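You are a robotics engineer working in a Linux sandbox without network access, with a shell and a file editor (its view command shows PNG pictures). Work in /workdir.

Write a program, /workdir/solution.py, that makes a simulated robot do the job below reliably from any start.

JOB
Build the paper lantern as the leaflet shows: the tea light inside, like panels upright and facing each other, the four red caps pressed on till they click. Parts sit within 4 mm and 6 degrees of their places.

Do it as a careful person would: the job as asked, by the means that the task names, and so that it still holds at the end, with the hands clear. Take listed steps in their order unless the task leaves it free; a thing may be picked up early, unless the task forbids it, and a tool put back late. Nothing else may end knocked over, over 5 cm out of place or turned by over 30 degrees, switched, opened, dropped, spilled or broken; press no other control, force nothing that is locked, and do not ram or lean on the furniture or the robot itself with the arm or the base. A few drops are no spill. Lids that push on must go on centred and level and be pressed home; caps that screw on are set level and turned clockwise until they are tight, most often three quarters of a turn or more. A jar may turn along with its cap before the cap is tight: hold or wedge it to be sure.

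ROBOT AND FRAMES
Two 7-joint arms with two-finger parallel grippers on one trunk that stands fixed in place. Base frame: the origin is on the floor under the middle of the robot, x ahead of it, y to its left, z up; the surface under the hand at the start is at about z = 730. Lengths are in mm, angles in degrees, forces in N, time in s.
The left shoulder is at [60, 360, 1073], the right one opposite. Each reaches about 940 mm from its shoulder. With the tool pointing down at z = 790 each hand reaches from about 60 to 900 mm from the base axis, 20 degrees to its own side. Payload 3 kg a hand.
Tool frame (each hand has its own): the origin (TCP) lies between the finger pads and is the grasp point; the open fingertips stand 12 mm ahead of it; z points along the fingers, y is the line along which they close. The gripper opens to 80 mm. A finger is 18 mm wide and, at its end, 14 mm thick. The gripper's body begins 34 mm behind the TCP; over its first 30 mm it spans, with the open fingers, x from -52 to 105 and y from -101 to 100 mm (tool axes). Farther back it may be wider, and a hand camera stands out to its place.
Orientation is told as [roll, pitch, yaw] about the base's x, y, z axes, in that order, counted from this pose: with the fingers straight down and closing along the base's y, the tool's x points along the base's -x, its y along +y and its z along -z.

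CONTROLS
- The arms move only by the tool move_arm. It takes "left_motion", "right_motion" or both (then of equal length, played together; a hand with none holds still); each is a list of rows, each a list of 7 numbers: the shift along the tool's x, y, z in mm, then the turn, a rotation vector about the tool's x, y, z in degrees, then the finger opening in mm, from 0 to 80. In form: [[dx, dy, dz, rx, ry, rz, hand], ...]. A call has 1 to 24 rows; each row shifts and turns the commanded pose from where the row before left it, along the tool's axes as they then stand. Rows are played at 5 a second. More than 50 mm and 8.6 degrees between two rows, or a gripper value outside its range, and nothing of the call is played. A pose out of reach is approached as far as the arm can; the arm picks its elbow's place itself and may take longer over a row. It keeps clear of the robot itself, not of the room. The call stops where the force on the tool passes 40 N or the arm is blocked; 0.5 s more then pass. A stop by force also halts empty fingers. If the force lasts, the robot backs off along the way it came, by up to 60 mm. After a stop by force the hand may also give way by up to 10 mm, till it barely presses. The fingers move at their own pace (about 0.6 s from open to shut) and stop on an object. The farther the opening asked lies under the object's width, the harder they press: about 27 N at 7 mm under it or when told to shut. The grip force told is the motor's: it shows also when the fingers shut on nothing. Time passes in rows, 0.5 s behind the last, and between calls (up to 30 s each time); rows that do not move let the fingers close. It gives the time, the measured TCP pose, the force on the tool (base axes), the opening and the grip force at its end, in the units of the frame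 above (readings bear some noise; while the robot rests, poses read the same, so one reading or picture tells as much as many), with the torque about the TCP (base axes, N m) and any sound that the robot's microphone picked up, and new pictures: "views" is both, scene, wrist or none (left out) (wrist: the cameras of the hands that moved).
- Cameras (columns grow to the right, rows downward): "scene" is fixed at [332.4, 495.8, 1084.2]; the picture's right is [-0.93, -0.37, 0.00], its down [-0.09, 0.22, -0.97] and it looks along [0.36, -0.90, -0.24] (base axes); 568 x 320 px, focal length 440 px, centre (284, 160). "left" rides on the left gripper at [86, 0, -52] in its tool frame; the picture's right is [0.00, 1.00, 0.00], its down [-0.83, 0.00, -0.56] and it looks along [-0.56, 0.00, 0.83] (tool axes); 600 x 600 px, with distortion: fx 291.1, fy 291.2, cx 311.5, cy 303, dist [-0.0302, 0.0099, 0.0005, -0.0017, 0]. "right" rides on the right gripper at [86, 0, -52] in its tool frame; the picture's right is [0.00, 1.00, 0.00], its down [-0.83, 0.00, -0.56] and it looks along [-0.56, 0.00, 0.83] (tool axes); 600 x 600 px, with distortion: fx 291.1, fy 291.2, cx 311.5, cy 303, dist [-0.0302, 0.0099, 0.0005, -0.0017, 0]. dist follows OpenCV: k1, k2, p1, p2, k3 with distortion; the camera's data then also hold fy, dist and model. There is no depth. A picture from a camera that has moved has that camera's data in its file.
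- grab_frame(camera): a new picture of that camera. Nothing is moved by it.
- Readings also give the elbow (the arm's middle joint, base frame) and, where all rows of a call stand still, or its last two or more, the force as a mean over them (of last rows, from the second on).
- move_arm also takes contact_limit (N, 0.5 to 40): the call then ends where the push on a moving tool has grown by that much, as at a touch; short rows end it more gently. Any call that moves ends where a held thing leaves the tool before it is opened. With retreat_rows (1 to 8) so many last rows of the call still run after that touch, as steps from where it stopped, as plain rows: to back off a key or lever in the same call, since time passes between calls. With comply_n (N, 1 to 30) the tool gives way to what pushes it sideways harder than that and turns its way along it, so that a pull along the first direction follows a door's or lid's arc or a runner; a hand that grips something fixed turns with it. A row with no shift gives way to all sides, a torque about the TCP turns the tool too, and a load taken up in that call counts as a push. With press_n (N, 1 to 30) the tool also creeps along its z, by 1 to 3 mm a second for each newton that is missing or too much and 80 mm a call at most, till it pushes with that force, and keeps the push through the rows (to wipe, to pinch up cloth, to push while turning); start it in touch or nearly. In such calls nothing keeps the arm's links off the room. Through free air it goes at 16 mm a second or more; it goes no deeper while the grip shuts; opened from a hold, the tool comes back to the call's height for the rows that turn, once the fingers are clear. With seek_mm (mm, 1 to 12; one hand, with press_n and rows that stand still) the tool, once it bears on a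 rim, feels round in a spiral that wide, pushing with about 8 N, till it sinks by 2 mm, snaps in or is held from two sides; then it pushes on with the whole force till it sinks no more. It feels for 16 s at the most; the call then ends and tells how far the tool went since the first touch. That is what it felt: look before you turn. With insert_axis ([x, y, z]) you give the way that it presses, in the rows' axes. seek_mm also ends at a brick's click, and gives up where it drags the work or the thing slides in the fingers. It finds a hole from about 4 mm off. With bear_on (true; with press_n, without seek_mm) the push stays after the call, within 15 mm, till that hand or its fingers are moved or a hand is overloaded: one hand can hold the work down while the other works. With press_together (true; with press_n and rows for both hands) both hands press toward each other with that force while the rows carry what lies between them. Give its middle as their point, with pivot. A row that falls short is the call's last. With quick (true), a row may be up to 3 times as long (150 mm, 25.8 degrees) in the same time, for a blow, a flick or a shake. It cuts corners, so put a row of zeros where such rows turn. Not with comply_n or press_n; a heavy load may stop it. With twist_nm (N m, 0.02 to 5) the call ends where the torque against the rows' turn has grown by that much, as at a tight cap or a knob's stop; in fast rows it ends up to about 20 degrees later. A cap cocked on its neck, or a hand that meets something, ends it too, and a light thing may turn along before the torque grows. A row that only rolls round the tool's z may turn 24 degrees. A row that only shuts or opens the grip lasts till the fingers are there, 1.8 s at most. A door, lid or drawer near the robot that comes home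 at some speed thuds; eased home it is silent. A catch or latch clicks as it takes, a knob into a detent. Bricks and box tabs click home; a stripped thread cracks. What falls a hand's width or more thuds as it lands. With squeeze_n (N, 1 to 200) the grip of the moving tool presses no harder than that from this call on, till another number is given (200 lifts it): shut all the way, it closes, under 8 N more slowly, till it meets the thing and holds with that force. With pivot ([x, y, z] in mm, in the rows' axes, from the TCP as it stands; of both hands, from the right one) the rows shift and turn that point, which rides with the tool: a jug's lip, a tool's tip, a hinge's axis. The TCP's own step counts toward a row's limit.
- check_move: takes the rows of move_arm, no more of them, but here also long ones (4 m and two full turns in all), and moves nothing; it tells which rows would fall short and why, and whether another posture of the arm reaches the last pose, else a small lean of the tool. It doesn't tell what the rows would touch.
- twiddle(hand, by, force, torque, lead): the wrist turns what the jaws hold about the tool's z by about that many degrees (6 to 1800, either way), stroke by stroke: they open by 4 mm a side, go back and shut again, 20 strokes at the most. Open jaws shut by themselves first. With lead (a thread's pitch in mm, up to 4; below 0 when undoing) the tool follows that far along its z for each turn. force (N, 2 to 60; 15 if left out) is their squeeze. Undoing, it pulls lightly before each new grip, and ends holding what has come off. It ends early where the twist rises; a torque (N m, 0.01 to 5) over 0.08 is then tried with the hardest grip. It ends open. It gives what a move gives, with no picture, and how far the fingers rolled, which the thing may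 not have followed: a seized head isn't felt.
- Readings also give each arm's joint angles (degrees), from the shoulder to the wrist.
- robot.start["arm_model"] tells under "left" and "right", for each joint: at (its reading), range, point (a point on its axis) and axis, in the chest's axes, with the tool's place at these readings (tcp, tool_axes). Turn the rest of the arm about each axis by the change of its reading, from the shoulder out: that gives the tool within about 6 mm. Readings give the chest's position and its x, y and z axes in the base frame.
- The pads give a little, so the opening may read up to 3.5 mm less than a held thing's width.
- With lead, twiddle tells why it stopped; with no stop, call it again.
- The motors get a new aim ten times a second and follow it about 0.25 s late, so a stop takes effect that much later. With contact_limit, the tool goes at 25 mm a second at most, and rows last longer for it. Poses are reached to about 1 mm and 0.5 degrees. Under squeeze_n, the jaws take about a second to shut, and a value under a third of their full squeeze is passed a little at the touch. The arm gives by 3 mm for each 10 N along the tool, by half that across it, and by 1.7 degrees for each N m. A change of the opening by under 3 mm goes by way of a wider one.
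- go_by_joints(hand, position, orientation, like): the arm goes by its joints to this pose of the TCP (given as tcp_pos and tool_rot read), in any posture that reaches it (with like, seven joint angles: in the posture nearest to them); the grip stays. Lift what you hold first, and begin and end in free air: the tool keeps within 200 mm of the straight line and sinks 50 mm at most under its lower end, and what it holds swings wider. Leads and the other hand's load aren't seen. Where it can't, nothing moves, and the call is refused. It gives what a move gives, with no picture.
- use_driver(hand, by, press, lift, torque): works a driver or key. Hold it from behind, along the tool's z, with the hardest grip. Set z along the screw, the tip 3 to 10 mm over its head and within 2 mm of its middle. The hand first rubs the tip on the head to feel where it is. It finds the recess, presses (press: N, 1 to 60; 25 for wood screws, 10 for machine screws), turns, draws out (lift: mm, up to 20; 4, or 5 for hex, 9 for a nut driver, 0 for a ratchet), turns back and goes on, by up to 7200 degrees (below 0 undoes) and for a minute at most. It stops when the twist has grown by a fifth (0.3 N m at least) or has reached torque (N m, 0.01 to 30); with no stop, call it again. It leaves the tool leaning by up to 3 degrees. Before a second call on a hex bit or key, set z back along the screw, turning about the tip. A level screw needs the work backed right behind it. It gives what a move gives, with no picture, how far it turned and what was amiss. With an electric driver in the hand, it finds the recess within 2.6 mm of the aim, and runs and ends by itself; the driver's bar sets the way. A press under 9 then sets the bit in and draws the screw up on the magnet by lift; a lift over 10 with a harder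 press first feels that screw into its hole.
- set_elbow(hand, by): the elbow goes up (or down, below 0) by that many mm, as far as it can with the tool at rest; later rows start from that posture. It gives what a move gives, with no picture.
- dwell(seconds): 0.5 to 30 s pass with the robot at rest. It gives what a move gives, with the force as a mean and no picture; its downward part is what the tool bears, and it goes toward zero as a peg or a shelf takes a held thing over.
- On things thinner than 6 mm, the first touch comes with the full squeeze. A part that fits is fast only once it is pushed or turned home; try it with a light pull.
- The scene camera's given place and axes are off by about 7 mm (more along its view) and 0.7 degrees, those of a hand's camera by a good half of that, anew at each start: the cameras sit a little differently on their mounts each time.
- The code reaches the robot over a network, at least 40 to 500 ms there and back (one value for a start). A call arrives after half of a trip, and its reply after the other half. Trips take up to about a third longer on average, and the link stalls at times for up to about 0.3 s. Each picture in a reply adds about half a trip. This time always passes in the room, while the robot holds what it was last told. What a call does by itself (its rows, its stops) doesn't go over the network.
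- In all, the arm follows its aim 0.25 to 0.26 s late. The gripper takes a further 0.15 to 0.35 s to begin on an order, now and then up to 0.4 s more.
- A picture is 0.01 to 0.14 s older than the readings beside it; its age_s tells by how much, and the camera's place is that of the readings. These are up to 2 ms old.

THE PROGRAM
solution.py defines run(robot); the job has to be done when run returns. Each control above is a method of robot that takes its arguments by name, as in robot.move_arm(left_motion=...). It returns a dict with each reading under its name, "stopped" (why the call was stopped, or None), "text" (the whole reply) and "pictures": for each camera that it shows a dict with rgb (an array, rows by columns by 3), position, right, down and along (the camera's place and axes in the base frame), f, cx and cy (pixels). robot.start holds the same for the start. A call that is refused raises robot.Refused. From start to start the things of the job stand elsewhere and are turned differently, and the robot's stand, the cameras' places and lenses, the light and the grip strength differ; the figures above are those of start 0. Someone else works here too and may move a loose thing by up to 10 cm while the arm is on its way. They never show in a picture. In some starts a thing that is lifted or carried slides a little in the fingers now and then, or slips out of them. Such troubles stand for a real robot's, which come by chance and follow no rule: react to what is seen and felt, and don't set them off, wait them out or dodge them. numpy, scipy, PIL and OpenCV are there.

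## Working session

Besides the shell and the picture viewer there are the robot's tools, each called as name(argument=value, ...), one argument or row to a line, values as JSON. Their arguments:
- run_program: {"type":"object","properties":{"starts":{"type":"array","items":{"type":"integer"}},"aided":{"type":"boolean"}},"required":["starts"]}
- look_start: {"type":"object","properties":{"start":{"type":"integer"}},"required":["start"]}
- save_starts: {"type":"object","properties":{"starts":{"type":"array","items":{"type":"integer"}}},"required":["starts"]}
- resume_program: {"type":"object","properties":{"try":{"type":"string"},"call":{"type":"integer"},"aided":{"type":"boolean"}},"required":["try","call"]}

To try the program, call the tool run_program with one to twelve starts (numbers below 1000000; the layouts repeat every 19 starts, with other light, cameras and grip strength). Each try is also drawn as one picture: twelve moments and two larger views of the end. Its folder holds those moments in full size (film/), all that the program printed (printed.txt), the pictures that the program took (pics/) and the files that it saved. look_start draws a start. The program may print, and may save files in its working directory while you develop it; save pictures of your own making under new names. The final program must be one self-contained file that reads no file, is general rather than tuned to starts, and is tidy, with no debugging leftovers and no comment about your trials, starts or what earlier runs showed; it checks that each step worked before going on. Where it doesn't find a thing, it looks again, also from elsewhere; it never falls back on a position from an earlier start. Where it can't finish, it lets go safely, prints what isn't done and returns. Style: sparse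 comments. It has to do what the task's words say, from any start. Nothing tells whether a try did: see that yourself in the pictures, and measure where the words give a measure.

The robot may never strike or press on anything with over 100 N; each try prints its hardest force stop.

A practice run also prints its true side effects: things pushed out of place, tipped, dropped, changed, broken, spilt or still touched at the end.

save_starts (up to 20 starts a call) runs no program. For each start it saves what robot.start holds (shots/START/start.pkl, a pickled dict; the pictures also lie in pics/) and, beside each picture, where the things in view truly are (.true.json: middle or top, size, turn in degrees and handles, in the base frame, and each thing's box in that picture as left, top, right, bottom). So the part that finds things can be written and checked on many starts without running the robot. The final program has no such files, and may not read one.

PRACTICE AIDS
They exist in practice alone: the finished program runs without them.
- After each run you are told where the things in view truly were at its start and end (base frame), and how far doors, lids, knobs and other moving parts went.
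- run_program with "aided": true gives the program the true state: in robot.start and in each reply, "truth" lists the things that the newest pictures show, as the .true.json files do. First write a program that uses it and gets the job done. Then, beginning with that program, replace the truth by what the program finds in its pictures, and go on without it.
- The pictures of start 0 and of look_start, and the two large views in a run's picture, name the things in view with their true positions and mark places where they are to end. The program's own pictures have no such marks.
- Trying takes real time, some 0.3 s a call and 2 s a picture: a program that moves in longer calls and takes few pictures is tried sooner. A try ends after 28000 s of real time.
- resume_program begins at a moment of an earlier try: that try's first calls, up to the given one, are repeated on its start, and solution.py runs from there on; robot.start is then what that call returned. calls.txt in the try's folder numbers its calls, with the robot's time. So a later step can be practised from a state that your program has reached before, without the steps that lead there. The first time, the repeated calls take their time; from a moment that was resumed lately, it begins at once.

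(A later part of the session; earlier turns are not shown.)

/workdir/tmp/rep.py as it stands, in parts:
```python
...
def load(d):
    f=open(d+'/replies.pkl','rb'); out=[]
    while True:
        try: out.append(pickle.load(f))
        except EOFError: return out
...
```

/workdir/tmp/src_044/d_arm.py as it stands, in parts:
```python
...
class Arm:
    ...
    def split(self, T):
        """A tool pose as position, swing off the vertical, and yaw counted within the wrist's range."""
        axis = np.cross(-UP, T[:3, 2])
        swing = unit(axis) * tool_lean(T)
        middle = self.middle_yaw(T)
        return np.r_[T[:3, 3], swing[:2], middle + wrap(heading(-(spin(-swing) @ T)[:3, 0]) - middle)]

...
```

run_program(
  starts=[78,79,80,81,82,83,84,85,86,87,88,89],
)

```text
start 78: the program ran to its end; ended at 698 s after 493 calls; force stops 0; side effects: none; picture: runs/044_start78/film.png
truly, at the start (base frame, mm): battery tea light middle [516.0, -330.0, 757.0], turned -146.0 degrees; lantern post middle [597.0, -35.0, 813.0], turned -90.0 degrees; lantern post middle [649.0, -35.0, 813.0], turned -90.0 degrees; lantern post middle [701.0, -35.0, 813.0], turned -90.0 degrees; lantern post middle [753.0, -35.0, 813.0], turned -90.0 degrees; red blossom paper panel middle [581.0, 85.0, 793.0], turned -90.0 degrees; red blossom paper panel middle [697.0, 85.0, 793.0], turned -90.0 degrees; blue wave paper panel middle [639.0, 85.0, 793.0], turned -90.0 degrees; blue wave paper panel middle [755.0, 85.0, 793.0], turned -90.0 degrees; lantern top frame middle [675.0, -440.0, 755.0], turned -90.0 degrees; red lantern cap middle [555.0, -125.0, 748.0], turned -119.0 degrees; red lantern cap middle [746.0, -82.0, 748.0], turned -113.0 degrees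; red lantern cap middle [607.0, -76.0, 748.0], turned -144.0 degrees; red lantern cap middle [631.0, -319.0, 748.0], turned 74.0 degrees; lantern base middle [705.0, -180.0, 755.0], turned -90.0 degrees; lantern board middle [772.0, -180.0, 744.0], turned -90.0 degrees
truly, at the end (base frame, mm): battery tea light middle [704.0, -179.0, 783.0], turned -123.0 degrees; lantern post middle [756.0, -127.0, 819.0], turned 0.0 degrees; lantern post middle [652.0, -128.0, 819.0], turned 1.0 degrees; lantern post middle [757.0, -231.0, 819.0], turned -90.0 degrees; lantern post middle [652.0, -231.0, 819.0], turned -90.0 degrees; red blossom paper panel middle [756.0, -179.0, 819.0], turned -90.0 degrees; red blossom paper panel middle [652.0, -179.0, 819.0], turned -90.0 degrees; blue wave paper panel middle [704.0, -231.0, 819.0], turned 180.0 degrees; blue wave paper panel middle [705.0, -127.0, 819.0], turned 0.0 degrees; lantern top frame middle [705.0, -179.0, 879.0], turned 0.0 degrees; red lantern cap middle [756.0, -231.0, 893.0], turned -120.0 degrees; red lantern cap middle [652.0, -128.0, 893.0], turned -17.0 degrees; red lantern cap middle [652.0, -231.0, 893.0], turned 142.0 degrees; red lantern cap middle [756.0, -127.0, 893.0], turned 58.0 degrees
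The lantern is built.

start 79: the program ran to its end; ended at 881 s after 598 calls; force stops 0; side effects: none; picture: runs/044_start79/film.png
truly, at the start (base frame, mm): battery tea light middle [593.0, -40.0, 757.0], turned -176.0 degrees; lantern post middle [647.0, -35.0, 813.0], turned -90.0 degrees; lantern post middle [699.0, -35.0, 813.0], turned -90.0 degrees; lantern post middle [751.0, -35.0, 813.0], turned -90.0 degrees; lantern post middle [803.0, -35.0, 813.0], turned -90.0 degrees; red blossom paper panel middle [631.0, 85.0, 793.0], turned -90.0 degrees; red blossom paper panel middle [747.0, 85.0, 793.0], turned -90.0 degrees; blue wave paper panel middle [689.0, 85.0, 793.0], turned -90.0 degrees; blue wave paper panel middle [805.0, 85.0, 793.0], turned -90.0 degrees; lantern top frame middle [725.0, -440.0, 755.0], turned -90.0 degrees; red lantern cap middle [570.0, 4.0, 748.0], turned -85.0 degrees; red lantern cap middle [761.0, -317.0, 748.0], turned 37.0 degrees; red lantern cap middle [827.0, -81.0, 748.0], turned 34.0 degrees; red lantern cap middle [856.0, -294.0, 748.0], turned 125.0 degrees; lantern base middle [755.0, -180.0, 755.0], turned -90.0 degrees
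truly, at the end (base frame, mm): battery tea light middle [754.0, -179.0, 783.0], turned -169.0 degrees; lantern post middle [807.0, -127.0, 819.0], turned -90.0 degrees; lantern post middle [702.0, -128.0, 819.0], turned 0.0 degrees; lantern post middle [807.0, -231.0, 819.0], turned -90.0 degrees; lantern post middle [702.0, -232.0, 819.0], turned 90.0 degrees; red blossom paper panel middle [702.0, -180.0, 819.0], turned -90.0 degrees; red blossom paper panel middle [807.0, -179.0, 819.0], turned -90.0 degrees; blue wave paper panel middle [754.0, -231.0, 819.0], turned -180.0 degrees; blue wave paper panel middle [755.0, -127.0, 819.0], turned 180.0 degrees; lantern top frame middle [755.0, -179.0, 879.0], turned 0.0 degrees; red lantern cap middle [702.0, -128.0, 893.0], turned -101.0 degrees; red lantern cap middle [702.0, -232.0, 893.0], turned -22.0 degrees; red lantern cap middle [807.0, -231.0, 893.0], turned -45.0 degrees; red lantern cap middle [807.0, -127.0, 893.0], turned 129.0 degrees
the cap is not where it was
The lantern is built.

start 80: the program ran to its end; ended at 678 s after 458 calls; force stops 0; side effects: none; picture: runs/044_start80/film.png
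truly, at the start (base frame, mm): battery tea light middle [571.0, -456.0, 757.0], turned -20.0 degrees; lantern post middle [597.0, -135.0, 813.0], turned -90.0 degrees; lantern post middle [649.0, -135.0, 813.0], turned -90.0 degrees; lantern post middle [701.0, -135.0, 813.0], turned -90.0 degrees; lantern post middle [753.0, -135.0, 813.0], turned -90.0 degrees; red blossom paper panel middle [581.0, -15.0, 793.0], turned -90.0 degrees; red blossom paper panel middle [697.0, -15.0, 793.0], turned -90.0 degrees; blue wave paper panel middle [639.0, -15.0, 793.0], turned -90.0 degrees; blue wave paper panel middle [755.0, -15.0, 793.0], turned -90.0 degrees; lantern top frame middle [675.0, -540.0, 755.0], turned -90.0 degrees; red lantern cap middle [668.0, -447.0, 748.0], turned 67.0 degrees; red lantern cap middle [476.0, -340.0, 739.0], turned 25.0 degrees; red lantern cap middle [810.0, -133.0, 748.0], turned -63.0 degrees; red lantern cap middle [771.0, -92.0, 748.0], turned 95.0 degrees; lantern base middle [705.0, -280.0, 755.0], turned -90.0 degrees; lantern board middle [772.0, -280.0, 744.0], turned -90.0 degrees
truly, at the end (base frame, mm): battery tea light middle [705.0, -280.0, 783.0], turned -4.0 degrees; lantern post middle [653.0, -228.0, 819.0], turned 0.0 degrees; lantern post middle [757.0, -228.0, 819.0], turned -90.0 degrees; lantern post middle [653.0, -332.0, 819.0], turned -90.0 degrees; lantern post middle [757.0, -332.0, 819.0], turned -90.0 degrees; red blossom paper panel middle [757.0, -280.0, 819.0], turned -90.0 degrees; red blossom paper panel middle [653.0, -280.0, 819.0], turned -90.0 degrees; blue wave paper panel middle [705.0, -228.0, 819.0], turned -180.0 degrees; blue wave paper panel middle [704.0, -332.0, 819.0], turned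 -180.0 degrees; lantern top frame middle [705.0, -279.0, 879.0], turned 0.0 degrees; red lantern cap middle [653.0, -332.0, 893.0], turned 116.0 degrees; red lantern cap middle [757.0, -228.0, 893.0], turned 35.0 degrees; red lantern cap middle [757.0, -332.0, 893.0], turned -79.0 degrees; red lantern cap middle [653.0, -228.0, 893.0], turned 170.0 degrees
The lantern is built.

start 81: the program ran to its end; ended at 765 s after 516 calls; force stops 0; side effects: none; picture: runs/044_start81/film.png
truly, at the start (base frame, mm): battery tea light middle [603.0, -179.0, 757.0], turned -76.0 degrees; lantern post middle [647.0, -85.0, 813.0], turned -90.0 degrees; lantern post middle [699.0, -85.0, 813.0], turned -90.0 degrees; lantern post middle [751.0, -85.0, 813.0], turned -90.0 degrees; lantern post middle [803.0, -85.0, 813.0], turned -90.0 degrees; red blossom paper panel middle [631.0, 35.0, 793.0], turned -90.0 degrees; red blossom paper panel middle [747.0, 35.0, 793.0], turned -90.0 degrees; blue wave paper panel middle [689.0, 35.0, 793.0], turned -90.0 degrees; blue wave paper panel middle [805.0, 35.0, 793.0], turned -90.0 degrees; lantern top frame middle [725.0, -490.0, 755.0], turned -90.0 degrees; red lantern cap middle [656.0, -309.0, 748.0], turned 146.0 degrees; red lantern cap middle [728.0, -134.0, 748.0], turned 16.0 degrees; red lantern cap middle [497.0, -196.0, 739.0], turned 95.0 degrees; red lantern cap middle [745.0, -372.0, 748.0], turned -115.0 degrees; lantern base middle [755.0, -230.0, 755.0], turned -90.0 degrees; lantern board middle [822.0, -230.0, 744.0], turned -90.0 degrees
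truly, at the end (base frame, mm): battery tea light middle [754.0, -230.0, 783.0], turned -77.0 degrees; lantern post middle [703.0, -177.0, 819.0], turned 0.0 degrees; lantern post middle [807.0, -177.0, 819.0], turned -90.0 degrees; lantern post middle [807.0, -282.0, 819.0], turned -90.0 degrees; lantern post middle [702.0, -282.0, 819.0], turned -90.0 degrees; red blossom paper panel middle [807.0, -230.0, 819.0], turned -90.0 degrees; red blossom paper panel middle [702.0, -229.0, 819.0], turned -90.0 degrees; blue wave paper panel middle [754.0, -282.0, 819.0], turned 180.0 degrees; blue wave paper panel middle [755.0, -178.0, 819.0], turned 180.0 degrees; lantern top frame middle [755.0, -229.0, 879.0], turned 0.0 degrees; red lantern cap middle [702.0, -282.0, 893.0], turned 145.0 degrees; red lantern cap middle [807.0, -177.0, 893.0], turned -49.0 degrees; red lantern cap middle [807.0, -282.0, 893.0], turned 79.0 degrees; red lantern cap middle [703.0, -177.0, 893.0], turned -160.0 degrees
The lantern is built.

start 82: the program ran to its end; ended at 657 s after 478 calls; force stops 0; side effects: none; picture: runs/044_start82/film.png
truly, at the start (base frame, mm): battery tea light middle [517.0, 126.0, 757.0], turned -123.0 degrees; lantern post middle [597.0, -35.0, 813.0], turned -90.0 degrees; lantern post middle [649.0, -35.0, 813.0], turned -90.0 degrees; lantern post middle [701.0, -35.0, 813.0], turned -90.0 degrees; lantern post middle [753.0, -35.0, 813.0], turned -90.0 degrees; red blossom paper panel middle [581.0, 85.0, 793.0], turned -90.0 degrees; red blossom paper panel middle [697.0, 85.0, 793.0], turned -90.0 degrees; blue wave paper panel middle [639.0, 85.0, 793.0], turned -90.0 degrees; blue wave paper panel middle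 [755.0, 85.0, 793.0], turned -90.0 degrees; lantern top frame middle [675.0, -440.0, 755.0], turned -90.0 degrees; red lantern cap middle [460.0, -162.0, 739.0], turned 4.0 degrees; red lantern cap middle [548.0, -433.0, 748.0], turned 103.0 degrees; red lantern cap middle [652.0, -287.0, 748.0], turned -80.0 degrees; red lantern cap middle [537.0, -166.0, 748.0], turned 25.0 degrees; lantern base middle [705.0, -180.0, 755.0], turned -90.0 degrees
truly, at the end (base frame, mm): lantern post middle [653.0, -128.0, 819.0], turned 0.0 degrees; lantern post middle [757.0, -128.0, 819.0], turned -90.0 degrees; lantern post middle [653.0, -232.0, 819.0], turned -90.0 degrees; lantern post middle [757.0, -232.0, 819.0], turned -90.0 degrees; red blossom paper panel middle [757.0, -180.0, 819.0], turned -90.0 degrees; red blossom paper panel middle [653.0, -180.0, 819.0], turned -90.0 degrees; blue wave paper panel middle [704.0, -232.0, 819.0], turned -180.0 degrees; blue wave paper panel middle [705.0, -127.0, 819.0], turned 0.0 degrees; lantern top frame middle [705.0, -180.0, 879.0], turned 0.0 degrees; red lantern cap middle [653.0, -128.0, 893.0], turned -11.0 degrees; red lantern cap middle [757.0, -232.0, 893.0], turned 133.0 degrees; red lantern cap middle [653.0, -232.0, 893.0], turned -154.0 degrees; red lantern cap middle [757.0, -128.0, 893.0], turned 26.0 degrees
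The lantern is built.

start 83: the program ran to its end; ended at 626 s after 428 calls; force stops 0; side effects: none; picture: runs/044_start83/film.png
truly, at the start (base frame, mm): battery tea light middle [562.0, -527.0, 757.0], turned -31.0 degrees; lantern post middle [597.0, -135.0, 813.0], turned -90.0 degrees; lantern post middle [649.0, -135.0, 813.0], turned -90.0 degrees; lantern post middle [701.0, -135.0, 813.0], turned -90.0 degrees; lantern post middle [753.0, -135.0, 813.0], turned -90.0 degrees; red blossom paper panel middle [581.0, -15.0, 793.0], turned -90.0 degrees; red blossom paper panel middle [697.0, -15.0, 793.0], turned -90.0 degrees; blue wave paper panel middle [639.0, -15.0, 793.0], turned -90.0 degrees; blue wave paper panel middle [755.0, -15.0, 793.0], turned -90.0 degrees; lantern top frame middle [675.0, -540.0, 755.0], turned -90.0 degrees; red lantern cap middle [444.0, -159.0, 739.0], turned -77.0 degrees; red lantern cap middle [601.0, -221.0, 748.0], turned 121.0 degrees; red lantern cap middle [561.0, -184.0, 748.0], turned 131.0 degrees; red lantern cap middle [513.0, -196.0, 748.0], turned -158.0 degrees; lantern base middle [705.0, -280.0, 755.0], turned -90.0 degrees
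truly, at the end (base frame, mm): battery tea light middle [704.0, -280.0, 783.0], turned -18.0 degrees; lantern post middle [653.0, -227.0, 819.0], turned 0.0 degrees; lantern post middle [757.0, -227.0, 819.0], turned -90.0 degrees; lantern post middle [652.0, -331.0, 819.0], turned -90.0 degrees; lantern post middle [757.0, -332.0, 819.0], turned -90.0 degrees; red blossom paper panel middle [757.0, -279.0, 819.0], turned -90.0 degrees; red blossom paper panel middle [652.0, -279.0, 819.0], turned -90.0 degrees; blue wave paper panel middle [704.0, -227.0, 819.0], turned 180.0 degrees; blue wave paper panel middle [704.0, -332.0, 819.0], turned 180.0 degrees; lantern top frame middle [705.0, -279.0, 879.0], turned 0.0 degrees; red lantern cap middle [756.0, -227.0, 893.0], turned -93.0 degrees; red lantern cap middle [653.0, -227.0, 893.0], turned 135.0 degrees; red lantern cap middle [757.0, -332.0, 893.0], turned 116.0 degrees; red lantern cap middle [652.0, -331.0, 893.0], turned -175.0 degrees
The lantern is built.

start 84: the program ran to its end; ended at 994 s after 589 calls; force stops 0; side effects: none; picture: runs/044_start84/film.png
truly, at the start (base frame, mm): battery tea light middle [746.0, -371.0, 757.0], turned -124.0 degrees; lantern post middle [647.0, -85.0, 813.0], turned -90.0 degrees; lantern post middle [699.0, -85.0, 813.0], turned -90.0 degrees; lantern post middle [751.0, -85.0, 813.0], turned -90.0 degrees; lantern post middle [803.0, -85.0, 813.0], turned -90.0 degrees; red blossom paper panel middle [631.0, 35.0, 793.0], turned -90.0 degrees; red blossom paper panel middle [747.0, 35.0, 793.0], turned -90.0 degrees; blue wave paper panel middle [689.0, 35.0, 793.0], turned -90.0 degrees; blue wave paper panel middle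 [805.0, 35.0, 793.0], turned -90.0 degrees; lantern top frame middle [725.0, -490.0, 755.0], turned -90.0 degrees; red lantern cap middle [848.0, -341.0, 748.0], turned 94.0 degrees; red lantern cap middle [867.0, -288.0, 748.0], turned 53.0 degrees; red lantern cap middle [576.0, -314.0, 748.0], turned 168.0 degrees; red lantern cap middle [605.0, -431.0, 748.0], turned 86.0 degrees; lantern base middle [755.0, -230.0, 755.0], turned -90.0 degrees; lantern board middle [822.0, -230.0, 744.0], turned -90.0 degrees
truly, at the end (base frame, mm): battery tea light middle [754.0, -230.0, 783.0], turned -115.0 degrees; lantern post middle [807.0, -178.0, 819.0], turned 0.0 degrees; lantern post middle [703.0, -177.0, 819.0], turned 0.0 degrees; lantern post middle [703.0, -281.0, 819.0], turned -90.0 degrees; lantern post middle [807.0, -282.0, 819.0], turned -90.0 degrees; red blossom paper panel middle [807.0, -230.0, 819.0], turned -90.0 degrees; red blossom paper panel middle [703.0, -229.0, 819.0], turned -90.0 degrees; blue wave paper panel middle [756.0, -281.0, 819.0], turned 180.0 degrees; blue wave paper panel middle [755.0, -177.0, 819.0], turned 180.0 degrees; lantern top frame middle [755.0, -230.0, 879.0], turned 0.0 degrees; red lantern cap middle [703.0, -177.0, 893.0], turned 108.0 degrees; red lantern cap middle [807.0, -282.0, 893.0], turned 53.0 degrees; red lantern cap middle [703.0, -281.0, 893.0], turned 168.0 degrees; red lantern cap middle [807.0, -178.0, 893.0], turned 114.0 degrees
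The lantern is built.

start 85: the program ran to its end; ended at 665 s after 489 calls; force stops 0; side effects: none; picture: runs/044_start85/film.png
truly, at the start (base frame, mm): battery tea light middle [517.0, 128.0, 757.0], turned 31.0 degrees; lantern post middle [597.0, -35.0, 813.0], turned -90.0 degrees; lantern post middle [649.0, -35.0, 813.0], turned -90.0 degrees; lantern post middle [701.0, -35.0, 813.0], turned -90.0 degrees; lantern post middle [753.0, -35.0, 813.0], turned -90.0 degrees; red blossom paper panel middle [581.0, 85.0, 793.0], turned -90.0 degrees; red blossom paper panel middle [697.0, 85.0, 793.0], turned -90.0 degrees; blue wave paper panel middle [639.0, 85.0, 793.0], turned -90.0 degrees; blue wave paper panel middle [755.0, 85.0, 793.0], turned -90.0 degrees; lantern top frame middle [675.0, -440.0, 755.0], turned -90.0 degrees; red lantern cap middle [556.0, -22.0, 748.0], turned -106.0 degrees; red lantern cap middle [477.0, -105.0, 739.0], turned 0.0 degrees; red lantern cap middle [507.0, -145.0, 748.0], turned -143.0 degrees; red lantern cap middle [574.0, -230.0, 748.0], turned 14.0 degrees; lantern base middle [705.0, -180.0, 755.0], turned -90.0 degrees; lantern board middle [772.0, -180.0, 744.0], turned -90.0 degrees
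truly, at the end (base frame, mm): lantern post middle [653.0, -128.0, 819.0], turned 0.0 degrees; lantern post middle [757.0, -128.0, 819.0], turned -90.0 degrees; lantern post middle [653.0, -232.0, 819.0], turned -90.0 degrees; lantern post middle [757.0, -232.0, 819.0], turned -90.0 degrees; red blossom paper panel middle [757.0, -180.0, 819.0], turned -90.0 degrees; red blossom paper panel middle [653.0, -179.0, 819.0], turned -90.0 degrees; blue wave paper panel middle [705.0, -231.0, 819.0], turned 180.0 degrees; blue wave paper panel middle [705.0, -128.0, 819.0], turned 0.0 degrees; lantern top frame middle [705.0, -180.0, 879.0], turned 0.0 degrees; red lantern cap middle [653.0, -232.0, 893.0], turned -90.0 degrees; red lantern cap middle [653.0, -128.0, 893.0], turned 0.0 degrees; red lantern cap middle [757.0, -232.0, 893.0], turned -159.0 degrees; red lantern cap middle [757.0, -128.0, 893.0], turned 13.0 degrees
The lantern is built.

start 86: the program ran to its end; ended at 808 s after 558 calls; force stops 0; side effects: none; picture: runs/044_start86/film.png
truly, at the start (base frame, mm): battery tea light middle [492.0, -13.0, 753.0], turned -41.0 degrees; lantern post middle [597.0, -35.0, 813.0], turned -90.0 degrees; lantern post middle [649.0, -35.0, 813.0], turned -90.0 degrees; lantern post middle [701.0, -35.0, 813.0], turned -90.0 degrees; lantern post middle [753.0, -35.0, 813.0], turned -90.0 degrees; red blossom paper panel middle [581.0, 85.0, 793.0], turned -90.0 degrees; red blossom paper panel middle [697.0, 85.0, 793.0], turned -90.0 degrees; blue wave paper panel middle [639.0, 85.0, 793.0], turned -90.0 degrees; blue wave paper panel middle [755.0, 85.0, 793.0], turned -90.0 degrees; lantern top frame middle [675.0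, -440.0, 755.0], turned -90.0 degrees; red lantern cap middle [761.0, -291.0, 748.0], turned 157.0 degrees; red lantern cap middle [469.0, -125.0, 739.0], turned 47.0 degrees; red lantern cap middle [536.0, -163.0, 748.0], turned -40.0 degrees; red lantern cap middle [584.0, -357.0, 748.0], turned -60.0 degrees; lantern base middle [705.0, -180.0, 755.0], turned -90.0 degrees
truly, at the end (base frame, mm): lantern post middle [756.0, -127.0, 819.0], turned 0.0 degrees; lantern post middle [652.0, -127.0, 819.0], turned 0.0 degrees; lantern post middle [652.0, -232.0, 819.0], turned -90.0 degrees; lantern post middle [756.0, -231.0, 819.0], turned -90.0 degrees; red blossom paper panel middle [756.0, -179.0, 819.0], turned -90.0 degrees; red blossom paper panel middle [652.0, -179.0, 819.0], turned -90.0 degrees; blue wave paper panel middle [704.0, -231.0, 819.0], turned -180.0 degrees; blue wave paper panel middle [704.0, -127.0, 819.0], turned 0.0 degrees; lantern top frame middle [704.0, -179.0, 879.0], turned 0.0 degrees; red lantern cap middle [652.0, -232.0, 893.0], turned 97.0 degrees; red lantern cap middle [652.0, -127.0, 893.0], turned 34.0 degrees; red lantern cap middle [756.0, -231.0, 893.0], turned -43.0 degrees; red lantern cap middle [756.0, -127.0, 893.0], turned -48.0 degrees
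the tea light has shifted
the tea light is not where it was
The lantern is built.

start 87: the program ran to its end; ended at 711 s after 477 calls; force stops 0; side effects: none; picture: runs/044_start87/film.png
truly, at the start (base frame, mm): battery tea light middle [560.0, -235.0, 757.0], turned 31.0 degrees; lantern post middle [597.0, -35.0, 813.0], turned -90.0 degrees; lantern post middle [649.0, -35.0, 813.0], turned -90.0 degrees; lantern post middle [701.0, -35.0, 813.0], turned -90.0 degrees; lantern post middle [753.0, -35.0, 813.0], turned -90.0 degrees; red blossom paper panel middle [581.0, 85.0, 793.0], turned -90.0 degrees; red blossom paper panel middle [697.0, 85.0, 793.0], turned -90.0 degrees; blue wave paper panel middle [639.0, 85.0, 793.0], turned -90.0 degrees; blue wave paper panel middle [755.0, 85.0, 793.0], turned -90.0 degrees; lantern top frame middle [675.0, -440.0, 755.0], turned -90.0 degrees; red lantern cap middle [596.0, -164.0, 748.0], turned -32.0 degrees; red lantern cap middle [584.0, -480.0, 748.0], turned 26.0 degrees; red lantern cap middle [538.0, -375.0, 748.0], turned -145.0 degrees; red lantern cap middle [768.0, -360.0, 748.0], turned -125.0 degrees; lantern base middle [705.0, -180.0, 755.0], turned -90.0 degrees; lantern board middle [772.0, -180.0, 744.0], turned -90.0 degrees
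truly, at the end (base frame, mm): lantern post middle [653.0, -128.0, 819.0], turned 0.0 degrees; lantern post middle [757.0, -128.0, 819.0], turned -90.0 degrees; lantern post middle [653.0, -232.0, 819.0], turned -90.0 degrees; lantern post middle [757.0, -232.0, 819.0], turned -90.0 degrees; red blossom paper panel middle [757.0, -179.0, 819.0], turned -90.0 degrees; red blossom paper panel middle [653.0, -180.0, 819.0], turned -90.0 degrees; blue wave paper panel middle [704.0, -232.0, 819.0], turned -180.0 degrees; blue wave paper panel middle [705.0, -128.0, 819.0], turned 0.0 degrees; lantern top frame middle [704.0, -179.0, 879.0], turned 0.0 degrees; red lantern cap middle [757.0, -128.0, 893.0], turned -16.0 degrees; red lantern cap middle [757.0, -232.0, 893.0], turned 41.0 degrees; red lantern cap middle [653.0, -128.0, 893.0], turned -140.0 degrees; red lantern cap middle [653.0, -232.0, 893.0], turned -115.0 degrees
The lantern is built.

start 88: the program ran to its end; ended at 860 s after 555 calls; force stops 0; side effects: none; picture: runs/044_start88/film.png
truly, at the start (base frame, mm): battery tea light middle [537.0, -39.0, 752.0], turned -2.0 degrees; lantern post middle [647.0, -85.0, 813.0], turned -90.0 degrees; lantern post middle [699.0, -85.0, 813.0], turned -90.0 degrees; lantern post middle [751.0, -85.0, 813.0], turned -90.0 degrees; lantern post middle [803.0, -85.0, 813.0], turned -90.0 degrees; red blossom paper panel middle [631.0, 35.0, 793.0], turned -90.0 degrees; red blossom paper panel middle [747.0, 35.0, 793.0], turned -90.0 degrees; blue wave paper panel middle [689.0, 35.0, 793.0], turned -90.0 degrees; blue wave paper panel middle [805.0, 35.0, 793.0], turned -90.0 degrees; lantern top frame middle [725.0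, -490.0, 755.0], turned -90.0 degrees; red lantern cap middle [619.0, -419.0, 748.0], turned 175.0 degrees; red lantern cap middle [583.0, -392.0, 748.0], turned 33.0 degrees; red lantern cap middle [850.0, -353.0, 748.0], turned -46.0 degrees; red lantern cap middle [815.0, -530.0, 748.0], turned 102.0 degrees; lantern base middle [755.0, -230.0, 755.0], turned -90.0 degrees; lantern board middle [822.0, -230.0, 744.0], turned -90.0 degrees
truly, at the end (base frame, mm): battery tea light middle [755.0, -229.0, 783.0], turned -13.0 degrees; lantern post middle [703.0, -177.0, 819.0], turned 0.0 degrees; lantern post middle [807.0, -177.0, 819.0], turned -90.0 degrees; lantern post middle [703.0, -282.0, 819.0], turned -90.0 degrees; lantern post middle [807.0, -281.0, 819.0], turned -90.0 degrees; red blossom paper panel middle [807.0, -229.0, 819.0], turned -90.0 degrees; red blossom paper panel middle [703.0, -229.0, 819.0], turned -90.0 degrees; blue wave paper panel middle [754.0, -281.0, 819.0], turned -180.0 degrees; blue wave paper panel middle [755.0, -177.0, 819.0], turned 179.0 degrees; lantern top frame middle [754.0, -229.0, 879.0], turned 0.0 degrees; red lantern cap middle [807.0, -177.0, 893.0], turned -155.0 degrees; red lantern cap middle [702.0, -282.0, 893.0], turned 32.0 degrees; red lantern cap middle [807.0, -281.0, 893.0], turned -45.0 degrees; red lantern cap middle [703.0, -177.0, 893.0], turned 128.0 degrees
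the tea light is not where it was
The lantern is built.

start 89: the program ran to its end; ended at 814 s after 479 calls; force stops 0; side effects: none; picture: runs/044_start89/film.png
truly, at the start (base frame, mm): battery tea light middle [513.0, 114.0, 757.0], turned -114.0 degrees; lantern post middle [597.0, -35.0, 813.0], turned -90.0 degrees; lantern post middle [649.0, -35.0, 813.0], turned -90.0 degrees; lantern post middle [701.0, -35.0, 813.0], turned -90.0 degrees; lantern post middle [753.0, -35.0, 813.0], turned -90.0 degrees; red blossom paper panel middle [581.0, 85.0, 793.0], turned -90.0 degrees; red blossom paper panel middle [697.0, 85.0, 793.0], turned -90.0 degrees; blue wave paper panel middle [639.0, 85.0, 793.0], turned -90.0 degrees; blue wave paper panel middle [755.0, 85.0, 793.0], turned -90.0 degrees; lantern top frame middle [675.0, -440.0, 755.0], turned -90.0 degrees; red lantern cap middle [519.0, -184.0, 748.0], turned 44.0 degrees; red lantern cap middle [445.0, -197.0, 739.0], turned 168.0 degrees; red lantern cap middle [638.0, -283.0, 748.0], turned 121.0 degrees; red lantern cap middle [514.0, -269.0, 748.0], turned 152.0 degrees; lantern base middle [705.0, -180.0, 755.0], turned -90.0 degrees
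truly, at the end (base frame, mm): lantern post middle [653.0, -127.0, 819.0], turned 0.0 degrees; lantern post middle [757.0, -128.0, 819.0], turned -89.0 degrees; lantern post middle [653.0, -231.0, 819.0], turned -90.0 degrees; lantern post middle [757.0, -232.0, 819.0], turned -90.0 degrees; red blossom paper panel middle [757.0, -180.0, 819.0], turned -90.0 degrees; red blossom paper panel middle [653.0, -179.0, 819.0], turned -90.0 degrees; blue wave paper panel middle [705.0, -231.0, 819.0], turned 180.0 degrees; blue wave paper panel middle [704.0, -128.0, 819.0], turned 0.0 degrees; lantern top frame middle [705.0, -180.0, 879.0], turned 0.0 degrees; red lantern cap middle [757.0, -128.0, 893.0], turned 42.0 degrees; red lantern cap middle [653.0, -127.0, 893.0], turned 168.0 degrees; red lantern cap middle [653.0, -231.0, 893.0], turned 73.0 degrees; red lantern cap middle [757.0, -232.0, 893.0], turned 153.0 degrees
The lantern is built.
```

```bash
cd /workdir && cat > tmp/lightsheet.py <<'EOF'
import glob,json,sys,cv2,numpy as np
base={82:(705,-180),85:(705,-180),86:(705,-180),87:(705,-180),89:(705,-180)}
ims=[]
for s,(x,y) in base.items():
    fs=sorted(glob.glob(f'/workdir/runs/044_start{s}/pics/*right.png'),key=lambda f:int(f.split('/')[-1].split('_')[0]))
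    best=None
    for f in fs[-22:]:
        try: c=json.load(open(f[:-4]+'.json'))
        except Exception: continue
        p=np.array(c['position']); d=p-(x,y,783); steep=np.hypot(*d[:2])/d[2]
        if best is None or steep<best[0]: best=(steep,f,c)
    st,f,c=best; d=np.array((x,y,800))-c['position']
    u=c['cx']+c['f']*(d@c['right'])/(d@c['along']); v=c['cy']+c['f']*(d@c['down'])/(d@c['along'])
    M=np.array([[-1.2,0,200+1.2*u],[0,-1.2,200+1.2*v]])
    im=cv2.warpAffine(cv2.imread(f),M,(400,400)); im=(255*(im/255.)**.75).astype(np.uint8)
    cv2.putText(im,f"{s} {f.split('/')[-1]} of {fs[-1].split('/')[-1][:3]}",(3,14),0,.5,(0,255,255),1); ims.append(im)
ims.append(ims[0]*0)
cv2.imwrite('/workdir/tmp/a.png',np.vstack([np.hstack(ims[:3]),np.hstack(ims[3:])]))
EOF
python3 tmp/lightsheet.py; for d in runs/044_start*; do echo -n "$(basename $d): "; grep -o "snap\|pop\|thud\|crack" $d/calls.txt 2>/dev/null | sort | uniq -c | tr '\n' ' '; echo; done; head -c 600 runs/044_start82/calls.txt
```

```text
044_start78: 
044_start79: 
044_start80: 
044_start81: 
044_start82: 
044_start83: 
044_start84: 
044_start85: 
044_start86: 
044_start87: 
044_start88: 
044_start89: 
1 0.1 s check_move
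2 2.3 s move_arm
3 2.4 s check_move
4 4.6 s move_arm
5 4.7 s grab_frame
6 6.5 s check_move
7 9.7 s move_arm
8 9.8 s grab_frame
9 10.1 s check_move
10 12.3 s move_arm
11 12.4 s grab_frame
12 12.5 s check_move
13 16.1 s move_arm
14 16.2 s grab_frame
15 16.5 s check_move
16 18.9 s move_arm
17 19.0 s grab_frame
18 19.1 s check_move
19 23.4 s move_arm
20 23.4 s grab_frame
21 23.6 s check_move
22 27.2 s move_arm
23 27.3 s grab_frame
24 29.0 s check_move
25 33.2 s move_arm
26 33.4 s grab_frame
27 33.5 s check_move
28 37.6 s move_arm
29 37.7 s grab_frame
30 37.8 s check_move
31 41.4
```

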